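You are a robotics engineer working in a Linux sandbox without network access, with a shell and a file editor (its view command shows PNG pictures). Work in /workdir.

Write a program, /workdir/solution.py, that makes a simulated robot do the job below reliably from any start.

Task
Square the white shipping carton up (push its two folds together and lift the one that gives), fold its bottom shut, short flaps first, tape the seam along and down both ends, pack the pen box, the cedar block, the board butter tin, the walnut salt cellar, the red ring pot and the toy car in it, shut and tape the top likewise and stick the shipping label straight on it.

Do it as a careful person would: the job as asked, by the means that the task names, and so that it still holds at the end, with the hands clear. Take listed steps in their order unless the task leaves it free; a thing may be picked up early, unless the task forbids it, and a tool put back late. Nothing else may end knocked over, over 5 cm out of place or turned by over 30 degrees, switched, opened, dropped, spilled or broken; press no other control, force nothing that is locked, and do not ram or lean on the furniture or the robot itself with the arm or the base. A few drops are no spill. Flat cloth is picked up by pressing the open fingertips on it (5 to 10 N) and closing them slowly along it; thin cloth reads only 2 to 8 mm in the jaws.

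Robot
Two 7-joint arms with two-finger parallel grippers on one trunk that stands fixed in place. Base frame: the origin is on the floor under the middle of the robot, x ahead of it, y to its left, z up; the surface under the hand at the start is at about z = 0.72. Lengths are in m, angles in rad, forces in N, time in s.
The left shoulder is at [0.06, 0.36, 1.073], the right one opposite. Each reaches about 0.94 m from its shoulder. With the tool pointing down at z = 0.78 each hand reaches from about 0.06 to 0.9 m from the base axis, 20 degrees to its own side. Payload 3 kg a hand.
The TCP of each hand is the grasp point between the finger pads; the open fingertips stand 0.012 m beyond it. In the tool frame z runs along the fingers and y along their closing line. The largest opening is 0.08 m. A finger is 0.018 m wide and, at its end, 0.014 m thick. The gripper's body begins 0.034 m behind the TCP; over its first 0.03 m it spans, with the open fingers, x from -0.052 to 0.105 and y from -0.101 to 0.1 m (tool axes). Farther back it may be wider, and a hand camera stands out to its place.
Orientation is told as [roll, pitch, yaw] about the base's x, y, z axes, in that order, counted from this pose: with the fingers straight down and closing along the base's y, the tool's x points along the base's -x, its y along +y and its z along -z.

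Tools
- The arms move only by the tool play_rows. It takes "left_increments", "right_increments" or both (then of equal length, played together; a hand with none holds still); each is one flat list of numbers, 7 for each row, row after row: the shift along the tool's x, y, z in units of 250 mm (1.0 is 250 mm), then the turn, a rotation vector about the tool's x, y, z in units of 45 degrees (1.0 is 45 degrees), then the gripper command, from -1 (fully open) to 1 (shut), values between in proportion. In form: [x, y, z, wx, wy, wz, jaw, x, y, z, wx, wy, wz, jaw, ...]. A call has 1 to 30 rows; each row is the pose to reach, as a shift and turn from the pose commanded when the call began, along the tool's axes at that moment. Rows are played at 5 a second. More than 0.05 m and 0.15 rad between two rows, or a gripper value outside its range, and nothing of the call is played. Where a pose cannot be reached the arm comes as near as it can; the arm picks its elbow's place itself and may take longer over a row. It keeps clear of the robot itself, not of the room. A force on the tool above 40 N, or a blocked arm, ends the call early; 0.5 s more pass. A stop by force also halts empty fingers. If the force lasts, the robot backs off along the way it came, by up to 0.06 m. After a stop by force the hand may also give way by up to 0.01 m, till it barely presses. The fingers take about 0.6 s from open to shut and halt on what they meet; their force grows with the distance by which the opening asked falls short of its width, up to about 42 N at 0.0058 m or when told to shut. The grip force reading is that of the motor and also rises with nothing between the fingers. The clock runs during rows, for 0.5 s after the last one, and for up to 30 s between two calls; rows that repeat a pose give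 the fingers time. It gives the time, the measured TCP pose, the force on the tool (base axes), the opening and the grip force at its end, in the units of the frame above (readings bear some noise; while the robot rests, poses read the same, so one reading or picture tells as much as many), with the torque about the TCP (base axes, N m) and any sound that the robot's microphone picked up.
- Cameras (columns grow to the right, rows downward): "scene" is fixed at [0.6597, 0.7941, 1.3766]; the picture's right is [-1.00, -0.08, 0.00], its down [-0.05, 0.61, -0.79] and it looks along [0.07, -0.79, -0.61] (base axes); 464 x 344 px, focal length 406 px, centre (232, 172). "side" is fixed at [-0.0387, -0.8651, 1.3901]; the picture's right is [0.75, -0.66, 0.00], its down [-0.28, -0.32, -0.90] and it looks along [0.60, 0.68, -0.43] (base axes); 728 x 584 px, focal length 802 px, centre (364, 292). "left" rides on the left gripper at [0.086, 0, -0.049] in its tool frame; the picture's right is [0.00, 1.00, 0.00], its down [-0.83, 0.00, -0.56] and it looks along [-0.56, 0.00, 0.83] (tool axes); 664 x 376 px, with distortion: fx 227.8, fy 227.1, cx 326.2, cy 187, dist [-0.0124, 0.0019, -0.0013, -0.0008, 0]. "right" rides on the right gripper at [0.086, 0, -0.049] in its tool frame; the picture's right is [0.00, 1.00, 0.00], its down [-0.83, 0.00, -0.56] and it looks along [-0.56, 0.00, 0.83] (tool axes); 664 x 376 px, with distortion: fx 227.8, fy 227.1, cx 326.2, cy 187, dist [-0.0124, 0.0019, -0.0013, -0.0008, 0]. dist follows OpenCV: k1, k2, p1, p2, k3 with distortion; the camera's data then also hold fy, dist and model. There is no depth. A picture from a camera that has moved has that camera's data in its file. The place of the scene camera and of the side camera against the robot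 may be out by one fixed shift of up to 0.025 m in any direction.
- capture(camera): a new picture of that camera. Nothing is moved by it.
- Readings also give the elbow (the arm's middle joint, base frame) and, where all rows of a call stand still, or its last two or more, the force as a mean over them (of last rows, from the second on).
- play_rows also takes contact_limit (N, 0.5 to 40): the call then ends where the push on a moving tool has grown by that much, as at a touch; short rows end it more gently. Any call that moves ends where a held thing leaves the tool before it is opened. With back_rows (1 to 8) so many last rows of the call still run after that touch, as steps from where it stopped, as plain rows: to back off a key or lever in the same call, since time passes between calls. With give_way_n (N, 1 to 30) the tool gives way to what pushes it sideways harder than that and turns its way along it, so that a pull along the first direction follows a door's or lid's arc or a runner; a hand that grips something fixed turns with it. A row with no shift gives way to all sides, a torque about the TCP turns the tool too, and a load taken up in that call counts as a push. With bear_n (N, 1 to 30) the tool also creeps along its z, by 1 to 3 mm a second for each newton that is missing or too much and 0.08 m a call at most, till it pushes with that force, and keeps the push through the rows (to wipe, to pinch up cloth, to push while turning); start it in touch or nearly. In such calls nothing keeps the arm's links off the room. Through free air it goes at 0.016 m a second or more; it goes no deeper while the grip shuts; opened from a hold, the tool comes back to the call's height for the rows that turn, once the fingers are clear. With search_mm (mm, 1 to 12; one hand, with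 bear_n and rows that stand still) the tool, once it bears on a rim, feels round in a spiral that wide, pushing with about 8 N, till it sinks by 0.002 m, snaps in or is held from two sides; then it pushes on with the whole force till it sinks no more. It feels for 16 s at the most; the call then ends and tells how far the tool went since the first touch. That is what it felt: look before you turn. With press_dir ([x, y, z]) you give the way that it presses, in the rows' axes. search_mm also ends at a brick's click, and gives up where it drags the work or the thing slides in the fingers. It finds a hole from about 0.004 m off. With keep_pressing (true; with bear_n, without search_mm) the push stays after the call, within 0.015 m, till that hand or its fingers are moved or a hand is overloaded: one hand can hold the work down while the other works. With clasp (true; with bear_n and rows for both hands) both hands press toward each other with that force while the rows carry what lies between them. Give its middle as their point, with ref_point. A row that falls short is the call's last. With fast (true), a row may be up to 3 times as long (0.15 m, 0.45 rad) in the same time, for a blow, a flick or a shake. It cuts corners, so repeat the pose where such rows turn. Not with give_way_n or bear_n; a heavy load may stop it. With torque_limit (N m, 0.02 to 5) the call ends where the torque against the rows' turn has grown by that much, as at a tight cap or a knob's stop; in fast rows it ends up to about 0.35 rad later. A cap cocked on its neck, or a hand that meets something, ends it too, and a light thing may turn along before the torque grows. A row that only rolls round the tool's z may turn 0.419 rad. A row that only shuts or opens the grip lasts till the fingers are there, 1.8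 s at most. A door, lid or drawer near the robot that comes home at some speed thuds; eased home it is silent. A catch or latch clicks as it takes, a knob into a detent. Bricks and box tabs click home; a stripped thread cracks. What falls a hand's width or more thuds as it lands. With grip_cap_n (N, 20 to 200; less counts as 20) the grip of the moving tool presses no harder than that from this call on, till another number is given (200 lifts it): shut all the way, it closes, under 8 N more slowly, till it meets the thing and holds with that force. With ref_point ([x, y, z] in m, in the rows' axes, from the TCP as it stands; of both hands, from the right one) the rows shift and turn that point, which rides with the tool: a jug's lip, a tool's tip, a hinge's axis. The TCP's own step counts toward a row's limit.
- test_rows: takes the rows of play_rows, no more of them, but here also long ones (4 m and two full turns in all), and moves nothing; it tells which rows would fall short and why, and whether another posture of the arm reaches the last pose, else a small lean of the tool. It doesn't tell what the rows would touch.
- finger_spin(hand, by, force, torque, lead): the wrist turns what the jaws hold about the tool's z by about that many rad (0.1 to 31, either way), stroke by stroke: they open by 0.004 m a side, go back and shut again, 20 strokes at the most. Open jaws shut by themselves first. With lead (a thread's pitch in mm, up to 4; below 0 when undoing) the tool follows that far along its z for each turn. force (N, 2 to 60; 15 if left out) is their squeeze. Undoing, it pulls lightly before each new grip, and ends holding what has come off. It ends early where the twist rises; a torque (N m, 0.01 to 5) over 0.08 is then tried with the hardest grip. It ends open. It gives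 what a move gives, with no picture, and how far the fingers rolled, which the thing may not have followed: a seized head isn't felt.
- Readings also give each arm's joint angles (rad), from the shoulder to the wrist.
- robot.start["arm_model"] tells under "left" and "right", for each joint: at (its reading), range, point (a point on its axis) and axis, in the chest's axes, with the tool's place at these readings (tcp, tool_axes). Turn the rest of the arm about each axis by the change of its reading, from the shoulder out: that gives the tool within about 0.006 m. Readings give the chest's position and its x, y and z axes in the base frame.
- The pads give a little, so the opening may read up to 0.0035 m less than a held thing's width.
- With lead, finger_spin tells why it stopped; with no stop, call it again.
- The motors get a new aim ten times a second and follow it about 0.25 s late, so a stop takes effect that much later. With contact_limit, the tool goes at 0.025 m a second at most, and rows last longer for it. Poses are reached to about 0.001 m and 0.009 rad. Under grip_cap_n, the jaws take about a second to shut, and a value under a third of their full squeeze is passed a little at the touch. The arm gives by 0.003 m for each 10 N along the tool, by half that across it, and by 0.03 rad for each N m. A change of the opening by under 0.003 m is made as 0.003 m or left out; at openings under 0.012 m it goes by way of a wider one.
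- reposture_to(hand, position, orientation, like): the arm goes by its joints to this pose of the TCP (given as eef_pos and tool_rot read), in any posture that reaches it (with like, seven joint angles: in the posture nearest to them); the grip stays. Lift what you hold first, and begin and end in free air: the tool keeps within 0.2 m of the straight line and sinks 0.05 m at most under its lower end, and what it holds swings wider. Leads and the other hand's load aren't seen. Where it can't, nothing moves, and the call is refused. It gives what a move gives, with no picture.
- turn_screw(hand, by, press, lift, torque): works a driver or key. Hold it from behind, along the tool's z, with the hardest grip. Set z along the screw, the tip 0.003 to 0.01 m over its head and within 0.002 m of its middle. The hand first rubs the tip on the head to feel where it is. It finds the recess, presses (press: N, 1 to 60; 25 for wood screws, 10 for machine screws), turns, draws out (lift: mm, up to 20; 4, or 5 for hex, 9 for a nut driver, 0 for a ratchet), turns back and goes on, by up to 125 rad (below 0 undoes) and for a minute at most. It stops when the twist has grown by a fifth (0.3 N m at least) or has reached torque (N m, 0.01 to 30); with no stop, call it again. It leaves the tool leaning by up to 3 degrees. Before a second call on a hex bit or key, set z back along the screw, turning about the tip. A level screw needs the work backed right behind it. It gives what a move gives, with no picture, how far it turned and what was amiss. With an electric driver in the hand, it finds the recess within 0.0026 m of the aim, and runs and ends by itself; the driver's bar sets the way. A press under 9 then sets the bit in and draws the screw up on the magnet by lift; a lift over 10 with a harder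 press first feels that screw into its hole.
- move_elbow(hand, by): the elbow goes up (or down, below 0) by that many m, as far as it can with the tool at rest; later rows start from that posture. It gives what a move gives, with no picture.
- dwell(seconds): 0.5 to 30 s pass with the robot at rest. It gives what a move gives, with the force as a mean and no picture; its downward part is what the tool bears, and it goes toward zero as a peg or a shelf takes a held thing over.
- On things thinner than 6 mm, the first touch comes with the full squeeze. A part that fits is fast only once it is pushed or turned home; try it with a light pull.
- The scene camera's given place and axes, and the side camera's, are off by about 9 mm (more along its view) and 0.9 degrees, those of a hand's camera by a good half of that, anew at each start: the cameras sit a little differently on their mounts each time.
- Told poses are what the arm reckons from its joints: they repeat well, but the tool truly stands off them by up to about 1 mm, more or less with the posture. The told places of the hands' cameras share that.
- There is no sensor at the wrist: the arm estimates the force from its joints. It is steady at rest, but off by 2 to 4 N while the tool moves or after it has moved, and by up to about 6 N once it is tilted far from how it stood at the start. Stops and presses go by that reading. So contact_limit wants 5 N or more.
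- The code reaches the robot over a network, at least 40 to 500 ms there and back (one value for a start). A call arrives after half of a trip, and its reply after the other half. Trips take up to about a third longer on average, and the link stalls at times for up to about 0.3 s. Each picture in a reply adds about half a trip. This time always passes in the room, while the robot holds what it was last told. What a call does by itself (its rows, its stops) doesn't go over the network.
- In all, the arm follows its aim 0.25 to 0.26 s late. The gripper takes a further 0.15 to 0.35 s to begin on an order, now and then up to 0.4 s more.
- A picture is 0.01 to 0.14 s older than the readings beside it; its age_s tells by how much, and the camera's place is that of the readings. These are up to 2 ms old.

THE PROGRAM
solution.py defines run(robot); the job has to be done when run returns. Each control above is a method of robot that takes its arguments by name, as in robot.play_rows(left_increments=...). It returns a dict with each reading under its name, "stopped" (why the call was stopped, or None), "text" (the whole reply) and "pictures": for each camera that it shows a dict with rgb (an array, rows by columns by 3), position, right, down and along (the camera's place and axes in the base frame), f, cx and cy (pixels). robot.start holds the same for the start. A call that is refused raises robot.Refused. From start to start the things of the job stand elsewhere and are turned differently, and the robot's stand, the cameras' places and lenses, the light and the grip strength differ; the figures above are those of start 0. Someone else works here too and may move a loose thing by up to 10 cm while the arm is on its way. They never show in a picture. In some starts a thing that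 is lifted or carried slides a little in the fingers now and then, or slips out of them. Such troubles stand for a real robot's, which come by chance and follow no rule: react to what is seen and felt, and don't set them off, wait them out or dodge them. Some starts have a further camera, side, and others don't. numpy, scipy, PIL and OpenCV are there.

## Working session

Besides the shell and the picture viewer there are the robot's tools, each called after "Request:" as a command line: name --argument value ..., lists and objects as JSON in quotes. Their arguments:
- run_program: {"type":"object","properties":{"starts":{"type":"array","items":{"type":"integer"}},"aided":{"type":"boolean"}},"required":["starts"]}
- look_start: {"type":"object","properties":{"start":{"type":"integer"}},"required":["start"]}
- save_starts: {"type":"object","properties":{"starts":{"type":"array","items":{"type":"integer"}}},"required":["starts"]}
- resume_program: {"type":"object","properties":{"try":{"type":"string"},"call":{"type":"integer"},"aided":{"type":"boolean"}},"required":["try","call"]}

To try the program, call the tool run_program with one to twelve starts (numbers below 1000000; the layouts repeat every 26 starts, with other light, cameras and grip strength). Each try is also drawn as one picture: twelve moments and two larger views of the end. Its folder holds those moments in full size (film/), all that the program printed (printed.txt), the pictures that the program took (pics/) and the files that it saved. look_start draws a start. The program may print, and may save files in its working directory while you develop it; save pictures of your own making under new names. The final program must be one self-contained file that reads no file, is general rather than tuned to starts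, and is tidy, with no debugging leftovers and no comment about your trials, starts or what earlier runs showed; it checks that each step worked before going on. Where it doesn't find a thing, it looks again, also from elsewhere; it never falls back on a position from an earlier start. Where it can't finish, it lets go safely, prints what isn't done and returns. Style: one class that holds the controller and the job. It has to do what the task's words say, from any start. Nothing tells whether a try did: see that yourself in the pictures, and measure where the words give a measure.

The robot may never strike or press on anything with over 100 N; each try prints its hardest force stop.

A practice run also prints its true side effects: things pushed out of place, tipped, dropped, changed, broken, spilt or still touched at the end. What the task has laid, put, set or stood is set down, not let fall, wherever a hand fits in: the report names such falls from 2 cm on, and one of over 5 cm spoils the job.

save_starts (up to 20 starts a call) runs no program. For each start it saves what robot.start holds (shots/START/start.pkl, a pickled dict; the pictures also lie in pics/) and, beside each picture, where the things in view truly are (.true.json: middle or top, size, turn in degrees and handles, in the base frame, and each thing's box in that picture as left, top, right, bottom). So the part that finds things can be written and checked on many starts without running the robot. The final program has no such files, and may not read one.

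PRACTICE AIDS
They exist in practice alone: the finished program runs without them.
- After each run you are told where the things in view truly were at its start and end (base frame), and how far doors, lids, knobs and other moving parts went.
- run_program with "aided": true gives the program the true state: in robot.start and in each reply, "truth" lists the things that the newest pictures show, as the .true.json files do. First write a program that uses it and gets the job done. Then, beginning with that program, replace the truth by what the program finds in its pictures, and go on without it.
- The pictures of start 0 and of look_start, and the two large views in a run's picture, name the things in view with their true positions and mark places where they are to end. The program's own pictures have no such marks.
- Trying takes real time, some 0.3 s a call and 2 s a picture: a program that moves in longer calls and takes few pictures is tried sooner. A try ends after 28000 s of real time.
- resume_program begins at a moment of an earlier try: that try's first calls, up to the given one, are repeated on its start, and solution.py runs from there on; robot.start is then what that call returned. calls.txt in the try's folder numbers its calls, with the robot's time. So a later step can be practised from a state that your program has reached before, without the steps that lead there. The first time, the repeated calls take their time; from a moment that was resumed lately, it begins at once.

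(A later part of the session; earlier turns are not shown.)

View /workdir/v/m0.png

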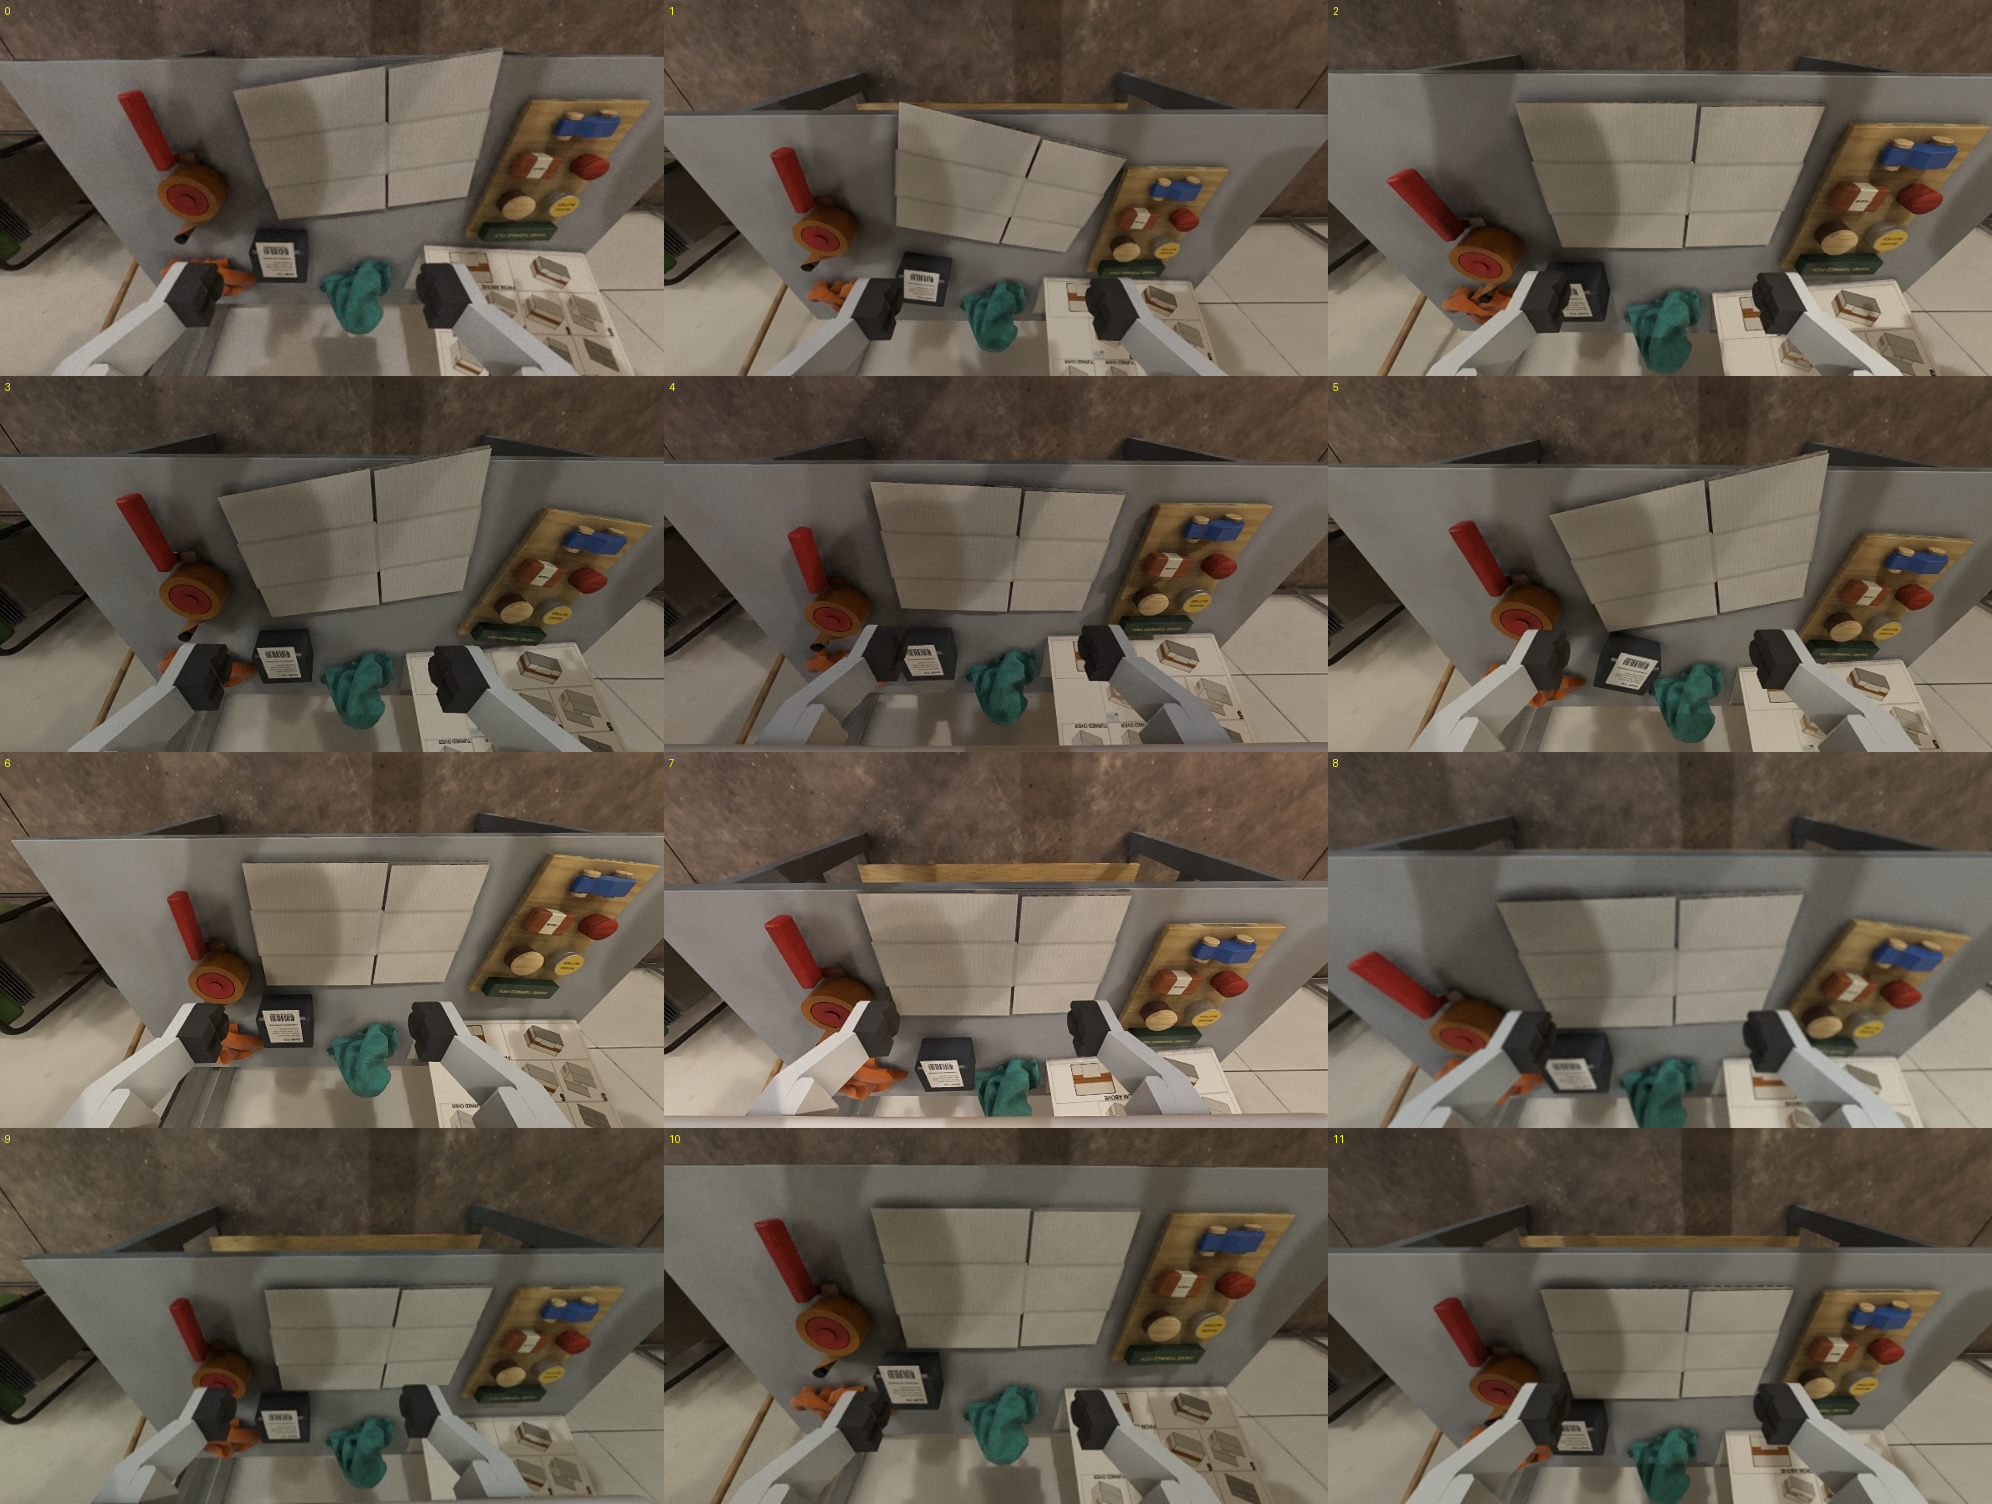

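```bash
mkdir -p /workdir/dev && cd /workdir && cat > dev/base.py <<'E'
import math
import numpy as np
import cv2
from scipy.spatial.transform import Rotation as Rot

DOWN = np.diag([-1.0, 1.0, -1.0])
X, Y, Z = np.eye(3)
HANDS = ("left", "right")


def unit(v):
    v = np.asarray(v, float)
    return v / np.linalg.norm(v)


def turn(axis, deg):
    return Rot.from_rotvec(unit(axis) * math.radians(deg)).as_matrix()


def frame(p, R=np.eye(3)):
    T = np.eye(4)
    T[:3, :3], T[:3, 3] = R, p
    return T


def aim(z, x=None, y=None):
    z = unit(z)
    if x is not None:
        y = unit(np.cross(z, x))
    else:
        y = unit(np.asarray(y, float) - z * np.dot(y, z))
    return np.column_stack([np.cross(y, z), y, z])


def blend(A, B, t):
    w = Rot.from_matrix(A[:3, :3].T @ B[:3, :3]).as_rotvec()
    return frame(A[:3, 3] + t * (B[:3, 3] - A[:3, 3]), A[:3, :3] @ Rot.from_rotvec(w * t).as_matrix())


def apart(A, B):
    return np.linalg.norm(A[:3, 3] - B[:3, 3]), Rot.from_matrix(A[:3, :3].T @ B[:3, :3]).magnitude()


class Base:
    def __init__(self, robot):
        self.robot = robot
        self.last = robot.start
        self.cmd = {h: self.pose(h) for h in HANDS}
        self.jaw = {h: self.last[h + "_finger_gap"] for h in HANDS}

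    def pose(self, h):
        return frame(self.last[h + "_eef_pos"], Rot.from_euler("xyz", self.last[h + "_tool_rot"]).as_matrix() @ DOWN)

    def force(self, h):
        return np.array(self.last[h + "_wrist_force"])

    def gap(self, h):
        return self.last[h + "_finger_gap"]

    def note(self, r):
        self.last = {**self.last, **r}
        return r

    def play(self, paths, jaws=None, **opts):
        n = max(len(p) for p in paths.values())
        jaws = jaws or {}
        r = None
        for i in range(0, n, 30):
            args, ends = {}, {}
            for h, path in paths.items():
                self.jaw[h] = jaws.get(h, self.jaw[h])
                part = [path[min(k, len(path) - 1)] for k in range(i, min(n, i + 30))]
                inv = np.linalg.inv(self.cmd[h])
                rows = []
                for T in part:
                    D = inv @ T
                    rows += [*(D[:3, 3] / 0.25), *(Rot.from_matrix(D[:3, :3]).as_rotvec() / (math.pi / 4)),
                             float(np.clip(1 - self.jaw[h] / 0.04, -1, 1))]
                args[h + "_increments"], ends[h] = [float(v) for v in rows], part[-1]
            r = self.note(self.robot.play_rows(**args, **opts))
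            for h in paths:
                self.cmd[h] = self.pose(h) if r["stopped"] else ends[h]
            if r["stopped"]:
                print("STOP", r["stopped"], '|', r["text"].split("time_s")[0][:400])
                return r["stopped"]
        return None

    def go(self, step=0.04, twist=0.13, jaws=None, opts={}, **goals):
        goals = {h: g if isinstance(g, list) else [g] for h, g in goals.items()}
        legs = max(len(g) for g in goals.values())
        paths = {h: [] for h in goals}
        at = {h: self.cmd[h] for h in goals}
        for k in range(legs):
            to = {h: g[min(k, len(g) - 1)] for h, g in goals.items()}
            n = max(1, *(math.ceil(max(d / step, a / twist)) for d, a in (apart(at[h], to[h]) for h in goals)))
            for h in goals:
                paths[h] += [blend(at[h], to[h], (i + 1) / n) for i in range(n)]
            at = to
        return self.play(paths, jaws, **opts)

    def grip(self, opts={}, **jaws):
        return self.play({h: [self.cmd[h]] for h in jaws}, jaws, **opts)

    def shot(self, cam):
        r = self.note(self.robot.capture(camera=cam))
        return r["pictures"][cam]

    def say(self, tag=""):
        s = f"[{self.last['time_s']:.1f}] {tag}"
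        for h in HANDS:
            d, a = apart(self.cmd[h], self.pose(h))
            s += f" | {h[0]} p={np.round(self.pose(h)[:3,3],3).tolist()} e={d*1000:.1f}/{a:.3f} F={np.round(self.force(h),1).tolist()} g={self.gap(h):.4f}"
        print(s)

    def truth(self, key="carton"):
        t = self.last.get("truth")
        print(t)


def cam_pose(at, look, up):
    """tool pose whose camera stands at `at` and looks at `look`"""
    al = unit(np.array(look) - np.array(at))
    rt = unit(np.cross(al, up)); dn = np.cross(al, rt)
    C = frame(at, np.column_stack([rt, dn, al]))
    Ct = frame([0.086, 0, -0.049], np.column_stack([[0, 1, 0], [-0.8267, 0, -0.5626], [-0.5626, 0, 0.8267]]))
    return C @ np.linalg.inv(Ct)
E
cat > dev/e1.py <<'E'
def run(robot):
    import os
    print(os.getcwd(), os.listdir('.'))
    b = Base(robot)
    print(robot.start.keys())
    print(robot.start.get('truth'))
    # poster
    b.go(left=cam_pose([0.74,0.15,1.05],[1.0,0.15,0.88],-Z), right=cam_pose([0.66,-0.53,0.98],[0.76,-0.53,0.74],-X))
    print(b.last['text']); print(b.last['pictures'].keys())
    b.say(); p=b.shot('left'); b.shot('right')
    print(b.last['text'])
    print(p['position'],p['along'], (b.pose('left')@[0.086,0,-0.049,1]), b.pose('left')[:3,:3]@[-0.5626,0,0.8267])
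    b.go(right=frame([0.80,-0.53,0.86],DOWN)); b.say(); b.shot('right')
    b.go(right=frame([0.86,-0.53,0.84],DOWN)); b.say(); b.shot('right')
    b.go(right=frame([0.80,-0.53,0.85],turn(Z,90)@DOWN)); b.say(); b.shot('right')
    b.go(right=frame([0.80,-0.50,0.85],turn(Z,-80)@DOWN)); b.say(); b.shot('right')
    b.go(right=frame([0.80,-0.30,0.90],DOWN)); 
    b.go(right=frame([0.84,-0.30,0.83],turn(Y,-25)@DOWN)); b.say(); b.shot('right')
    b.shot('side')
E
cat > mk.sh <<'E'
#!/bin/bash
cd /workdir; cat "$@" > solution.py; python3 -m py_compile solution.py
E
chmod +x mk.sh; ./mk.sh dev/base.py dev/e1.py
```

```text
(no output)
```

Request:
run_program --starts '[9]' --aided true

```text
start 9: the program ran to its end; ended at 20 s after 15 calls; force stops 0; side effects: none; picture: runs/003_start9/film.png
truly, at the start (base frame, m): white shipping carton middle [0.74, -0.035, 0.722], turned -90.0 degrees; pen box middle [0.887, 0.225, 0.747], turned -89.0 degrees; white shipping carton inside top [0.695, -0.035, 0.808], turned -90.0 degrees; cedar block middle [0.72, 0.181, 0.746], turned -93.0 degrees; board butter tin middle [0.805, 0.273, 0.748], turned -90.0 degrees; walnut salt cellar middle [0.805, 0.179, 0.753], turned -90.0 degrees; red ring pot middle [0.72, 0.275, 0.752], turned -90.0 degrees; toy car middle [0.645, 0.225, 0.752], turned -86.0 degrees; shipping label middle [0.924, -0.32, 0.795], turned -90.0 degrees; white shipping carton back bottom flap middle [0.646, -0.205, 0.732], turned to 0.0 degrees (shut 90.0, open 0.0); white shipping carton right bottom flap middle [0.65, -0.24, 0.725], turned to -0.0 degrees (shut 90.0, open 0.0); white shipping carton back wall middle [0.74, -0.205, 0.732], turned to 178.0 degrees (shut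 90.0, open 0.0); white shipping carton right wall middle [0.74, -0.24, 0.725], turned to 2.0 degrees (shut 90.0, open 0.0); white shipping carton front bottom flap middle [0.646, -0.035, 0.722], turned to 0.0 degrees (shut 90.0, open 0.0); order board middle [0.765, 0.225, 0.727], turned -90.0 degrees; white shipping carton left bottom flap middle [0.65, 0.0, 0.729], turned to 0.0 degrees (shut 90.0, open 0.0)
truly, at the end (base frame, m): white shipping carton middle [0.74, -0.035, 0.722], turned -90.0 degrees; pen box middle [0.887, 0.225, 0.747], turned -89.0 degrees; white shipping carton inside top [0.695, -0.035, 0.808], turned -90.0 degrees; cedar block middle [0.72, 0.181, 0.746], turned -93.0 degrees; board butter tin middle [0.805, 0.273, 0.748], turned -90.0 degrees; walnut salt cellar middle [0.805, 0.179, 0.753], turned -90.0 degrees; red ring pot middle [0.72, 0.275, 0.752], turned -90.0 degrees; toy car middle [0.645, 0.225, 0.752], turned -86.0 degrees; shipping label middle [0.924, -0.32, 0.795], turned -90.0 degrees; white shipping carton right top flap middle [0.83, -0.24, 0.725], turned to -0.0 degrees (shut 90.0, open 0.0); white shipping carton back top flap middle [0.834, -0.205, 0.732], turned to 0.0 degrees (shut 90.0, open 0.0); label feeder middle [0.95, -0.32, 0.757], turned -90.0 degrees; white shipping carton right wall middle [0.74, -0.24, 0.725], turned to 2.0 degrees (shut 90.0, open 0.0); white shipping carton back wall middle [0.74, -0.205, 0.732], turned to 178.0 degrees (shut 90.0, open 0.0); red tape gun middle [0.77, -0.45, 0.749], turned 0.0 degrees; white shipping carton right bottom flap middle [0.65, -0.24, 0.725], turned to -0.0 degrees (shut 90.0, open 0.0)
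truly, parts that move: white shipping carton back bottom flap turns from 90 (shut) to 0 (open) degrees: 0 at the start, 0 to 0 on the way, 0 at the end; white shipping carton right bottom flap turns from 90 (shut) to 0 (open) degrees: -0 at the start, -0 to -0 on the way, -0 at the end; white shipping carton back wall turns from 90 (shut) to 0 (open) degrees: 178 at the start, 178 to 178 on the way, 178 at the end; white shipping carton right wall turns from 90 (shut) to 0 (open) degrees: 2 at the start, 2 to 2 on the way, 2 at the end; white shipping carton front bottom flap turns from 90 (shut) to 0 (open) degrees: 0 at the start, 0 to 0 on the way, 0 at the end; white shipping carton left bottom flap turns from 90 (shut) to 0 (open) degrees: 0 at the start, 0 to 0 on the way, 0 at the end; white shipping carton left top flap turns from 90 (shut) to 0 (open) degrees: 0 at the start, 0 to 0 on the way, 0 at the end; white shipping carton left wall turns from 90 (shut) to 0 (open) degrees: 2 at the start, 2 to 2 on the way, 2 at the end
hut_open': [90.0, 0.0]}, {'name': 'white shipping carton front bottom flap', 'centre': [0.646, -0.035, 0.722], 'handles': [[0.611, 0.004, 0.722]], 'moves': 'turns', 'axis': [0.0, 1.0, 0.0], 'pivot': [0.689, -0.035, 0.722], 'now': 0.0, 'shut_open': [90.0, 0.0]}, {'name': 'order board', 'centre': [0.765, 0.225, 0.727], 'size': [0.19, 0.31, 0.015], 'yaw': -90.0, 'tilt': 0, 'foot_top_z': [0.72, 0.735]}, {'name': 'white shipping carton left bottom flap', 'centre': [0.65, 0.0, 0.729], 'handles': [[0.615, -0.027, 0.73]], 'moves': 'turns', 'axis': [0.0, -1.0, 0.03], 'pivot': [0.693, 0.0, 0.729], 'now': 0.0, 'shut_open': [90.0, 0.0]}]
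time_s: 3.4
left_eef_pos: [0.8382, 0.1499, 1.0373]
left_tool_rot: [0.0, -0.394, -0.002]
left_wrist_force: [-1.3, -1.2, 1.5]
left_wrist_torque: [0.09, 0.11, 0.08]
left_finger_gap: 0.08
left_grip_force: 0.0
left_joint angles: [0.222, 0.675, 0.08, 1.292, -0.213, 0.806, 0.393]
left_elbow: [0.3141, 0.296, 1.268]
right_eef_pos: [0.7349, -0.5285, 0.9164]
right_tool_rot: [0.0, 0.199, 0.005]
right_wrist_force: [-1.3, 0.0, -0.6]
right_wrist_torque: [0.02, 0.1, 0.11]
right_finger_gap: 0.08
right_grip_force: 0.0
right_joint angles: [-0.147, 0.74, -0.12, 1.344, 0.035, 1.255, -0.262]
right_elbow: [0.3289, -0.41, 1.251]
left joints allow a turn about the tool's z of: [4.363, -1.92]
right joints allow a turn about the tool's z of: [2.618, -3.665]
chest position: [0.0001, 0.0002, 1.073]
chest axes: [[1.0, 0.0, 0.0], [0.0, 1.0, 0.0], [0.0, 0.0, 1.0]]
dict_keys([])
[3.4]  | l p=[0.838, 0.15, 1.037] e=0.5/0.002 F=[-1.3, -1.2, 1.5] g=0.0800 | r p=[0.735, -0.528, 0.916] e=2.3/0.006 F=[-1.3, 0.0, -0.6] g=0.0800
taken
[0.7387 0.1501 1.0486] [ 0.8369 -0.0041 -0.5474] [0.73997907 0.15009644 1.04953155 1.        ] [ 0.83685016 -0.0016737  -0.5473853 ]
[5.4]  | l p=[0.838, 0.15, 1.037] e=0.5/0.002 F=[-1.4, -1.3, 1.4] g=0.0800 | r p=[0.8, -0.53, 0.861] e=0.9/0.003 F=[-0.2, 0.2, -0.8] g=0.0800
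[6.8]  | l p=[0.839, 0.15, 1.038] e=0.6/0.002 F=[-2.1, -1.2, 0.4] g=0.0800 | r p=[0.849, -0.53, 0.843] e=11.7/0.003 F=[-1.1, 0.1, 0.2] g=0.0800
[10.1]  | l p=[0.838, 0.15, 1.038] e=0.3/0.002 F=[-2.1, -0.6, 1.6] g=0.0800 | r p=[0.789, -0.53, 0.854] e=11.5/0.005 F=[-0.7, -0.4, -0.8] g=0.0800
[15.4]  | l p=[0.839, 0.15, 1.038] e=0.5/0.002 F=[-2.0, -0.8, 2.3] g=0.0800 | r p=[0.789, -0.5, 0.853] e=11.4/0.007 F=[-0.7, 0.6, -2.0] g=0.0800
[20.0]  | l p=[0.838, 0.15, 1.038] e=0.3/0.002 F=[-2.7, -0.4, 2.0] g=0.0800 | r p=[0.828, -0.3, 0.834] e=12.5/0.004 F=[-2.4, 0.5, -1.8] g=0.0800
```

```bash
cd /workdir; ls -R runs/003_start9 | head -60; cat runs/003_start9/calls.txt | cut -c1-200; head -c 600 runs/003_start9/printed.txt
```

```text
runs/003_start9:
calls.txt
film
film.png
pics
printed.txt
solution.py

runs/003_start9/film:
00_0s.png
01_0s.png
02_5s.png
03_5s.png
04_5s.png
05_5s.png
06_15s.png
07_15s.png
08_15s.png
09_15s.png
10_20s.png
11_20s.png

runs/003_start9/pics:
000_left.json
000_left.png
000_right.json
000_right.png
000_scene.json
000_scene.png
000_side.json
000_side.png
002_left.json
002_left.png
003_right.json
003_right.png
006_right.json
006_right.png
008_right.json
008_right.png
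010_right.json
010_right.png
013_right.json
013_right.png
016_right.json
016_right.png
017_side.json
017_side.png
1 3.4 s play_rows
2 3.4 s capture
3 3.5 s capture
4 5.4 s play_rows
5 5.5 s capture
6 6.8 s play_rows
7 6.8 s capture
8 10.1 s play_rows
9 10.2 s capture
10 15.4 s play_rows
11 15.4 s capture
12 18.5 s play_rows
13 20.0 s play_rows
14 20.0 s capture
15 20.1 s capture
/workdir/runs/003_start9 ['.link', 'solution.py', 'printed.txt', 'pics']
dict_keys(['stopped', 'text', 'time_s', 'left_eef_pos', 'left_tool_rot', 'left_wrist_force', 'left_wrist_torque', 'left_finger_gap', 'left_grip_force', 'left_joint angles', 'left_elbow', 'right_eef_pos', 'right_tool_rot', 'right_wrist_force', 'right_wrist_torque', 'right_finger_gap', 'right_grip_force', 'right_joint angles', 'right_elbow', 'chest position', 'chest axes', 'truth', 'pictures', 'arm_model'])
[{'name': 'white shipping carton', 'centre': [0.74, -0.035, 0.722], 'size': [0.24, 0.101, 0.004], 'yaw': -90.0, 'tilt'
```

```bash
cd /workdir; cat > mont.py <<'E'
#!/usr/bin/env python3
"""mont.py [-s scale] [-w cols] [-c x0,y0,x1,y1] files... -> v/m.png"""
import sys,argparse,glob,os
from PIL import Image, ImageDraw
ap=argparse.ArgumentParser(); ap.add_argument('-s',type=float,default=1); ap.add_argument('-w',type=int,default=3); ap.add_argument('-c',default=None); ap.add_argument('-o',default='/workdir/v/m.png'); ap.add_argument('-g',type=float,default=1.0); ap.add_argument('f',nargs='+')
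a=ap.parse_args()
ims=[]
for f in a.f:
    im=Image.open(f).convert('RGB')
    if a.c: im=im.crop(tuple(int(v) for v in a.c.split(',')))
    if a.g!=1: im=im.point(lambda v:int(255*(v/255)**a.g))
    im=im.resize((int(im.width*a.s),int(im.height*a.s)),Image.LANCZOS)
    ImageDraw.Draw(im).text((4,4),f.replace('/workdir/','').replace('runs/','').replace('pics/',''),fill=(255,255,0))
    ims.append(im)
w=max(i.width for i in ims); h=max(i.height for i in ims)
W=min(a.w,len(ims)); H=(len(ims)+W-1)//W
M=Image.new('RGB',(w*W,h*H))
for k,im in enumerate(ims): M.paste(im,(w*(k%W),h*(k//W)))
M.save(a.o); print(M.size)
E
chmod +x mont.py; cd runs/003_start9/pics; ../../../mont.py -s 2.2 -w 1 -o /workdir/v/a.png 002_left.png; ../../../mont.py -s 1.4 -w 2 003_right.png 006_right.png 008_right.png 010_right.png 013_right.png 016_right.png
```

```text
(1460, 827)
(1858, 1578)
```

View /workdir/v/a.png

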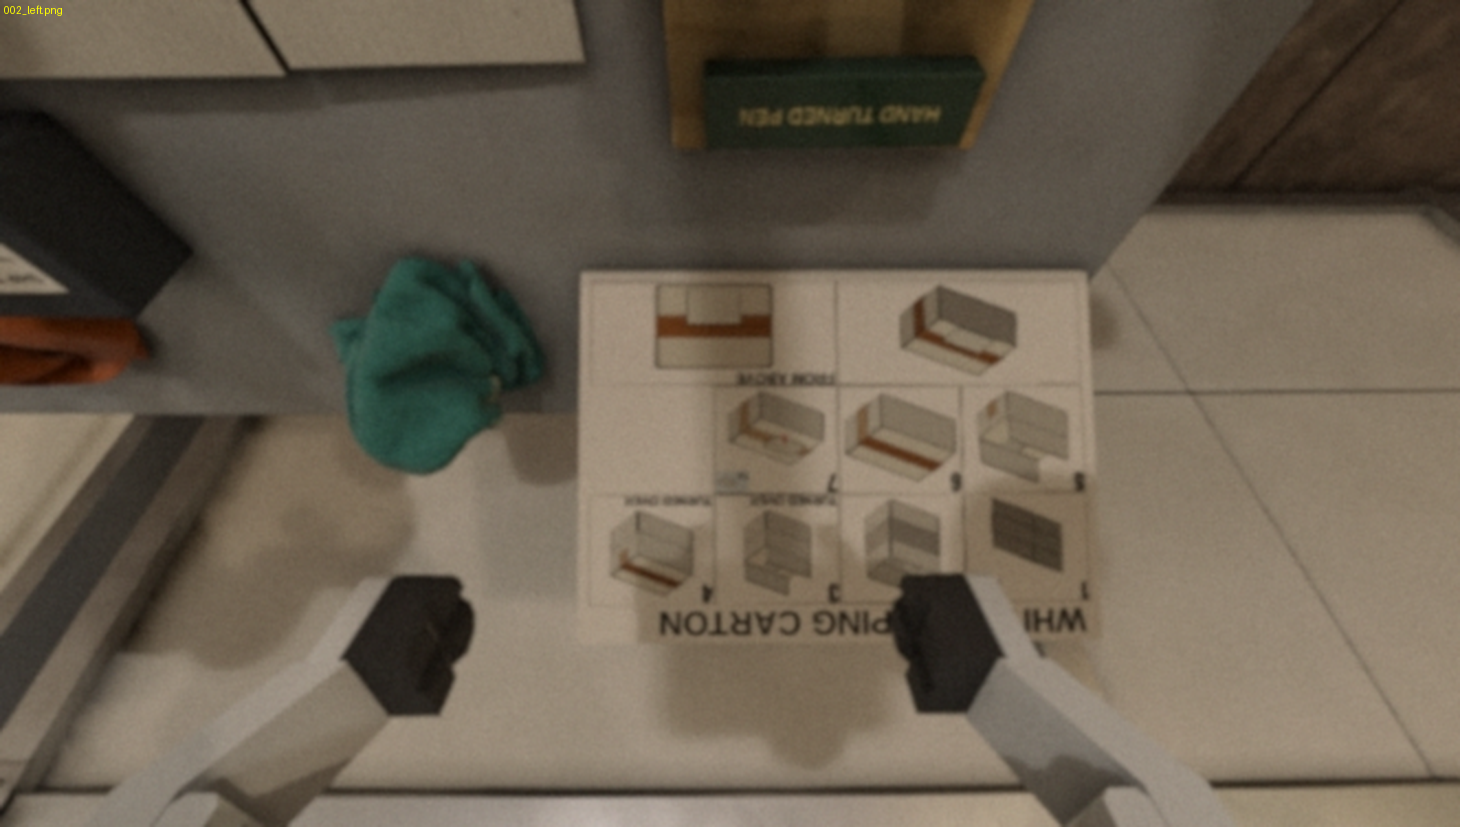

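View /workdir/v/m.png

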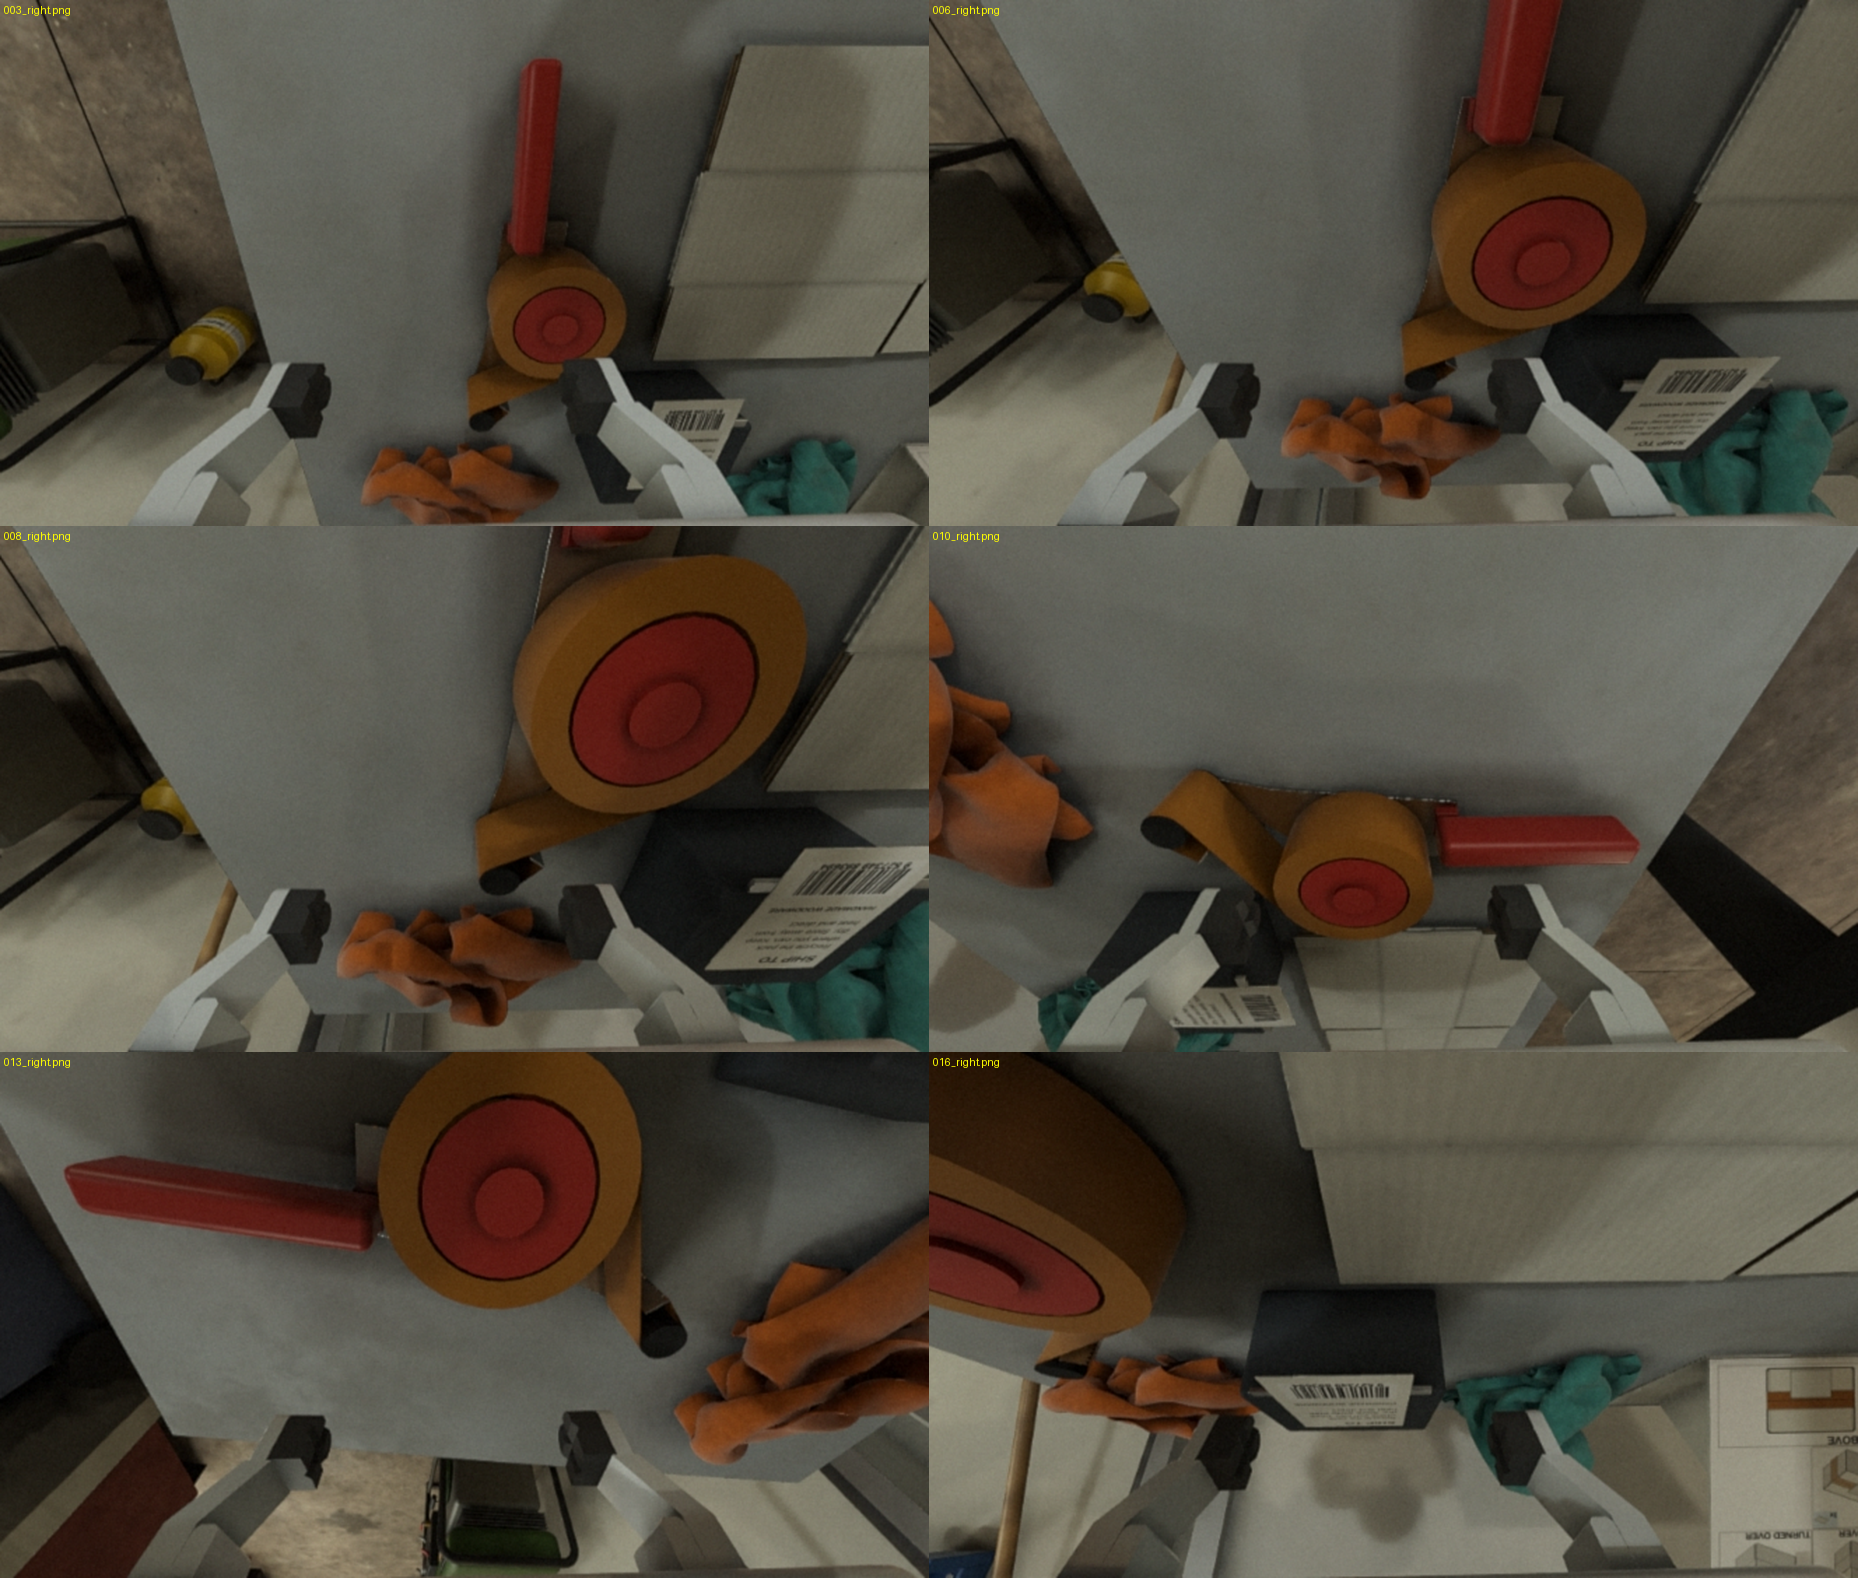

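```bash
cd /workdir; cat > dev/cam.py <<'E'
import json, numpy as np, cv2
def load(f):
    f=f.replace('.png','').replace('.json','')
    c=json.load(open(f+'.json')); c['rgb']=cv2.imread(f+'.png')[...,::-1].copy()
    for k in ('position','right','down','along'): c[k]=np.array(c[k],float)
    return c
def KD(c):
    return np.array([[c['f'],0,c['cx']],[0,c.get('fy',c['f']),c['cy']],[0,0,1.]]),np.array(c.get('dist',[0,0,0,0,0]),float)
def ray(c,u,v):
    K,D=KD(c); x,y=cv2.undistortPoints(np.array([[[u,v]]],float),K,D)[0,0]
    d=c['along']+x*c['right']+y*c['down']; return d/np.linalg.norm(d)
def proj(c,P):
    K,D=KD(c); P=np.atleast_2d(np.array(P,float))-c['position']
    Q=np.stack([P@c['right'],P@c['down'],P@c['along']],1)
    return cv2.projectPoints(Q,np.zeros(3),np.zeros(3),K,D)[0][:,0]
def onz(c,u,v,z):
    d=ray(c,u,v); return c['position']+d*(z-c['position'][2])/d[2]
def tri(*obs):
    A=np.zeros((3,3)); b=np.zeros(3)
    for c,u,v in obs:
        d=ray(c,u,v); M=np.eye(3)-np.outer(d,d); A+=M; b+=M@c['position']
    P=np.linalg.solve(A,b)
    return P.round(4),[round(float(np.linalg.norm(proj(c,P)[0]-[u,v])),1) for c,u,v in obs]
def ortho(c,o,ex,ey,w,h,res):
    u,v=np.meshgrid(np.arange(int(w/res))*res,np.arange(int(h/res))*res)
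    P=np.array(o)+u[...,None]*np.array(ex)+v[...,None]*np.array(ey)
    uv=proj(c,P.reshape(-1,3)).reshape(*u.shape,2).astype(np.float32)
    return cv2.remap(c['rgb'],uv[...,0],uv[...,1],cv2.INTER_CUBIC)
E
cd dev; python3 - <<'E'
from cam import *
d='../runs/003_start9/pics/'
a,b,c,e,f,g=[load(d+n) for n in ['003_right','006_right','008_right','010_right','013_right','016_right']]
s=1.4
def P(cam,x,y,col,row): return (cam,(x-929*col)/s,(y-526*row)/s)
print('knob',tri(P(a,561,330,0,0),P(b,1544,263,1,0),P(c,665,715,0,1),P(e,1354,899,1,1),P(f,510,1203,0,2)))
print('roller top',tri(P(a,481,422,0,0),P(b,1421,381,1,0),P(c,499,880,0,1),P(e,1163,830,1,1),P(f,664,1340,0,2)))
print('handle end top',tri(P(a,546,62,0,0),P(e,1637,853,1,1),P(f,72,1188,0,2)))
print('handle root top',tri(P(a,528,250,0,0),P(b,1503,140,1,0),P(e,1445,853,1,1),P(f,368,1228,0,2)))
E
cd ..; cat > dev/e1.py <<'E'
def run(robot):
    b = Base(robot)
    b.go(left=cam_pose([0.80,0.19,0.97],[1.0,0.19,0.86],-Z), right=frame([0.70,-0.5,0.95],DOWN))
    b.say(); b.shot('left')
    b.go(left=cam_pose([0.80,0.12,0.88],[0.96,0.12,0.77],-Z)); b.say(); b.shot('left')
    b.go(left=cam_pose([0.83,0.15,0.97],[1.0,0.15,0.87],-Z)); b.say(); b.shot('left')
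    b.go(left=frame([0.6,0.25,1.0],DOWN))
E
./mk.sh dev/base.py dev/e1.py
```

```text
knob (array([ 0.8067, -0.4466,  0.7739]), [1.5, 2.6, 6.0, 5.2, 10.3])
roller top (array([ 0.9059, -0.5043,  0.7732]), [1.4, 1.7, 2.1, 6.8, 8.0])
handle end top (array([ 0.626 , -0.4719,  0.7623]), [5.5, 8.4, 12.4])
handle root top (array([ 0.7477, -0.4727,  0.7584]), [3.6, 7.8, 7.2, 9.3])
```

Request:
run_program --starts '[6]'

```text
start 6: the program ran to its end; ended at 12 s after 7 calls; force stops 0; side effects: none; picture: runs/004_start6/film.png
truly, at the start (base frame, m): white shipping carton middle [0.724, -0.068, 0.722], turned -90.0 degrees; pen box middle [0.86, 0.211, 0.747], turned -94.0 degrees; white shipping carton inside top [0.679, -0.068, 0.808], turned -90.0 degrees; cedar block middle [0.69, 0.183, 0.746], turned -98.0 degrees; board butter tin middle [0.783, 0.266, 0.748], turned -95.0 degrees; walnut salt cellar middle [0.774, 0.173, 0.753], turned -95.0 degrees; red ring pot middle [0.699, 0.276, 0.752], turned -95.0 degrees; toy car middle [0.619, 0.234, 0.752], turned -91.0 degrees; shipping label middle [0.927, -0.315, 0.795], turned -89.0 degrees; white shipping carton back bottom flap middle [0.629, -0.238, 0.732], turned to 0.0 degrees (shut 90.0, open 0.0); white shipping carton right bottom flap middle [0.633, -0.273, 0.725], turned to -0.0 degrees (shut 90.0, open 0.0); white shipping carton back wall middle [0.723, -0.238, 0.732], turned to 178.0 degrees (shut 90.0, open 0.0); order board middle [0.739, 0.222, 0.727], turned -95.0 degrees; white shipping carton right wall middle [0.723, -0.273, 0.725], turned to 2.0 degrees (shut 90.0, open 0.0); white shipping carton front bottom flap middle [0.63, -0.068, 0.722], turned to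 0.0 degrees (shut 90.0, open 0.0); white shipping carton left bottom flap middle [0.634, -0.033, 0.729], turned to 0.0 degrees (shut 90.0, open 0.0)
truly, at the end (base frame, m): white shipping carton middle [0.724, -0.068, 0.722], turned -90.0 degrees; pen box middle [0.86, 0.211, 0.747], turned -94.0 degrees; white shipping carton inside top [0.679, -0.068, 0.808], turned -90.0 degrees; cedar block middle [0.69, 0.183, 0.746], turned -98.0 degrees; board butter tin middle [0.783, 0.266, 0.748], turned -95.0 degrees; walnut salt cellar middle [0.774, 0.173, 0.753], turned -95.0 degrees; red ring pot middle [0.699, 0.276, 0.752], turned -95.0 degrees; toy car middle [0.619, 0.234, 0.752], turned -91.0 degrees; shipping label middle [0.927, -0.315, 0.795], turned -89.0 degrees; red tape gun middle [0.784, -0.454, 0.749], turned -1.0 degrees; order board middle [0.739, 0.222, 0.727], turned -95.0 degrees; white shipping carton right wall middle [0.723, -0.273, 0.725], turned to 2.0 degrees (shut 90.0, open 0.0); white shipping carton right bottom flap middle [0.633, -0.273, 0.725], turned to -0.0 degrees (shut 90.0, open 0.0); white shipping carton right top flap middle [0.813, -0.273, 0.725], turned to -0.0 degrees (shut 90.0, open 0.0); white shipping carton back wall middle [0.723, -0.238, 0.732], turned to 178.0 degrees (shut 90.0, open 0.0); white shipping carton left bottom flap middle [0.634, -0.033, 0.729], turned to 0.0 degrees (shut 90.0, open 0.0)
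truly, parts that move: white shipping carton back bottom flap turns from 90 (shut) to 0 (open) degrees: 0 at the start, 0 to 0 on the way, 0 at the end; white shipping carton right bottom flap turns from 90 (shut) to 0 (open) degrees: -0 at the start, -0 to -0 on the way, -0 at the end; white shipping carton back wall turns from 90 (shut) to 0 (open) degrees: 178 at the start, 178 to 178 on the way, 178 at the end; white shipping carton right wall turns from 90 (shut) to 0 (open) degrees: 2 at the start, 2 to 2 on the way, 2 at the end; white shipping carton front bottom flap turns from 90 (shut) to 0 (open) degrees: 0 at the start, 0 to 0 on the way, 0 at the end; white shipping carton left bottom flap turns from 90 (shut) to 0 (open) degrees: 0 at the start, 0 to 0 on the way, 0 at the end; white shipping carton left top flap turns from 90 (shut) to 0 (open) degrees: 0 at the start, 0 to 0 on the way, 0 at the end; white shipping carton right top flap turns from 90 (shut) to 0 (open) degrees: -0 at the start, -0 to -0 on the way, -0 at the end
[3.1]  | l p=[0.899, 0.19, 0.964] e=1.6/0.009 F=[-1.1, -0.9, 0.9] g=0.0802 | r p=[0.7, -0.5, 0.95] e=0.4/0.002 F=[-0.3, 0.4, -1.5] g=0.0802
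[5.3]  | l p=[0.898, 0.12, 0.867] e=1.4/0.004 F=[-2.3, -1.1, 0.4] g=0.0802 | r p=[0.7, -0.5, 0.951] e=0.8/0.002 F=[0.4, -0.2, -0.1] g=0.0802
[7.1]  | l p=[0.907, 0.13, 0.897] e=71.4/0.044 F=[-2.3, -1.1, 0.4] g=0.0802 | r p=[0.7, -0.5, 0.95] e=0.5/0.002 F=[0.2, 0.3, 1.2] g=0.0802
```

```bash
cd /workdir/runs/004_start6/pics; ls; python3 - <<'E'
from PIL import Image
import glob
fs=sorted(glob.glob('0*_left.png'))[1:]
M=Image.new('RGB',(1328,752*2))
for i,f in enumerate(fs[:2]):
    M.paste(Image.open(f).rotate(180).resize((1328,752),Image.LANCZOS),(0,752*i))
M.save('/workdir/v/a.png')
E
```

```text
000_left.json
000_left.png
000_right.json
000_right.png
000_scene.json
000_scene.png
000_side.json
000_side.png
002_left.json
002_left.png
005_left.json
005_left.png
007_left.json
007_left.png
```

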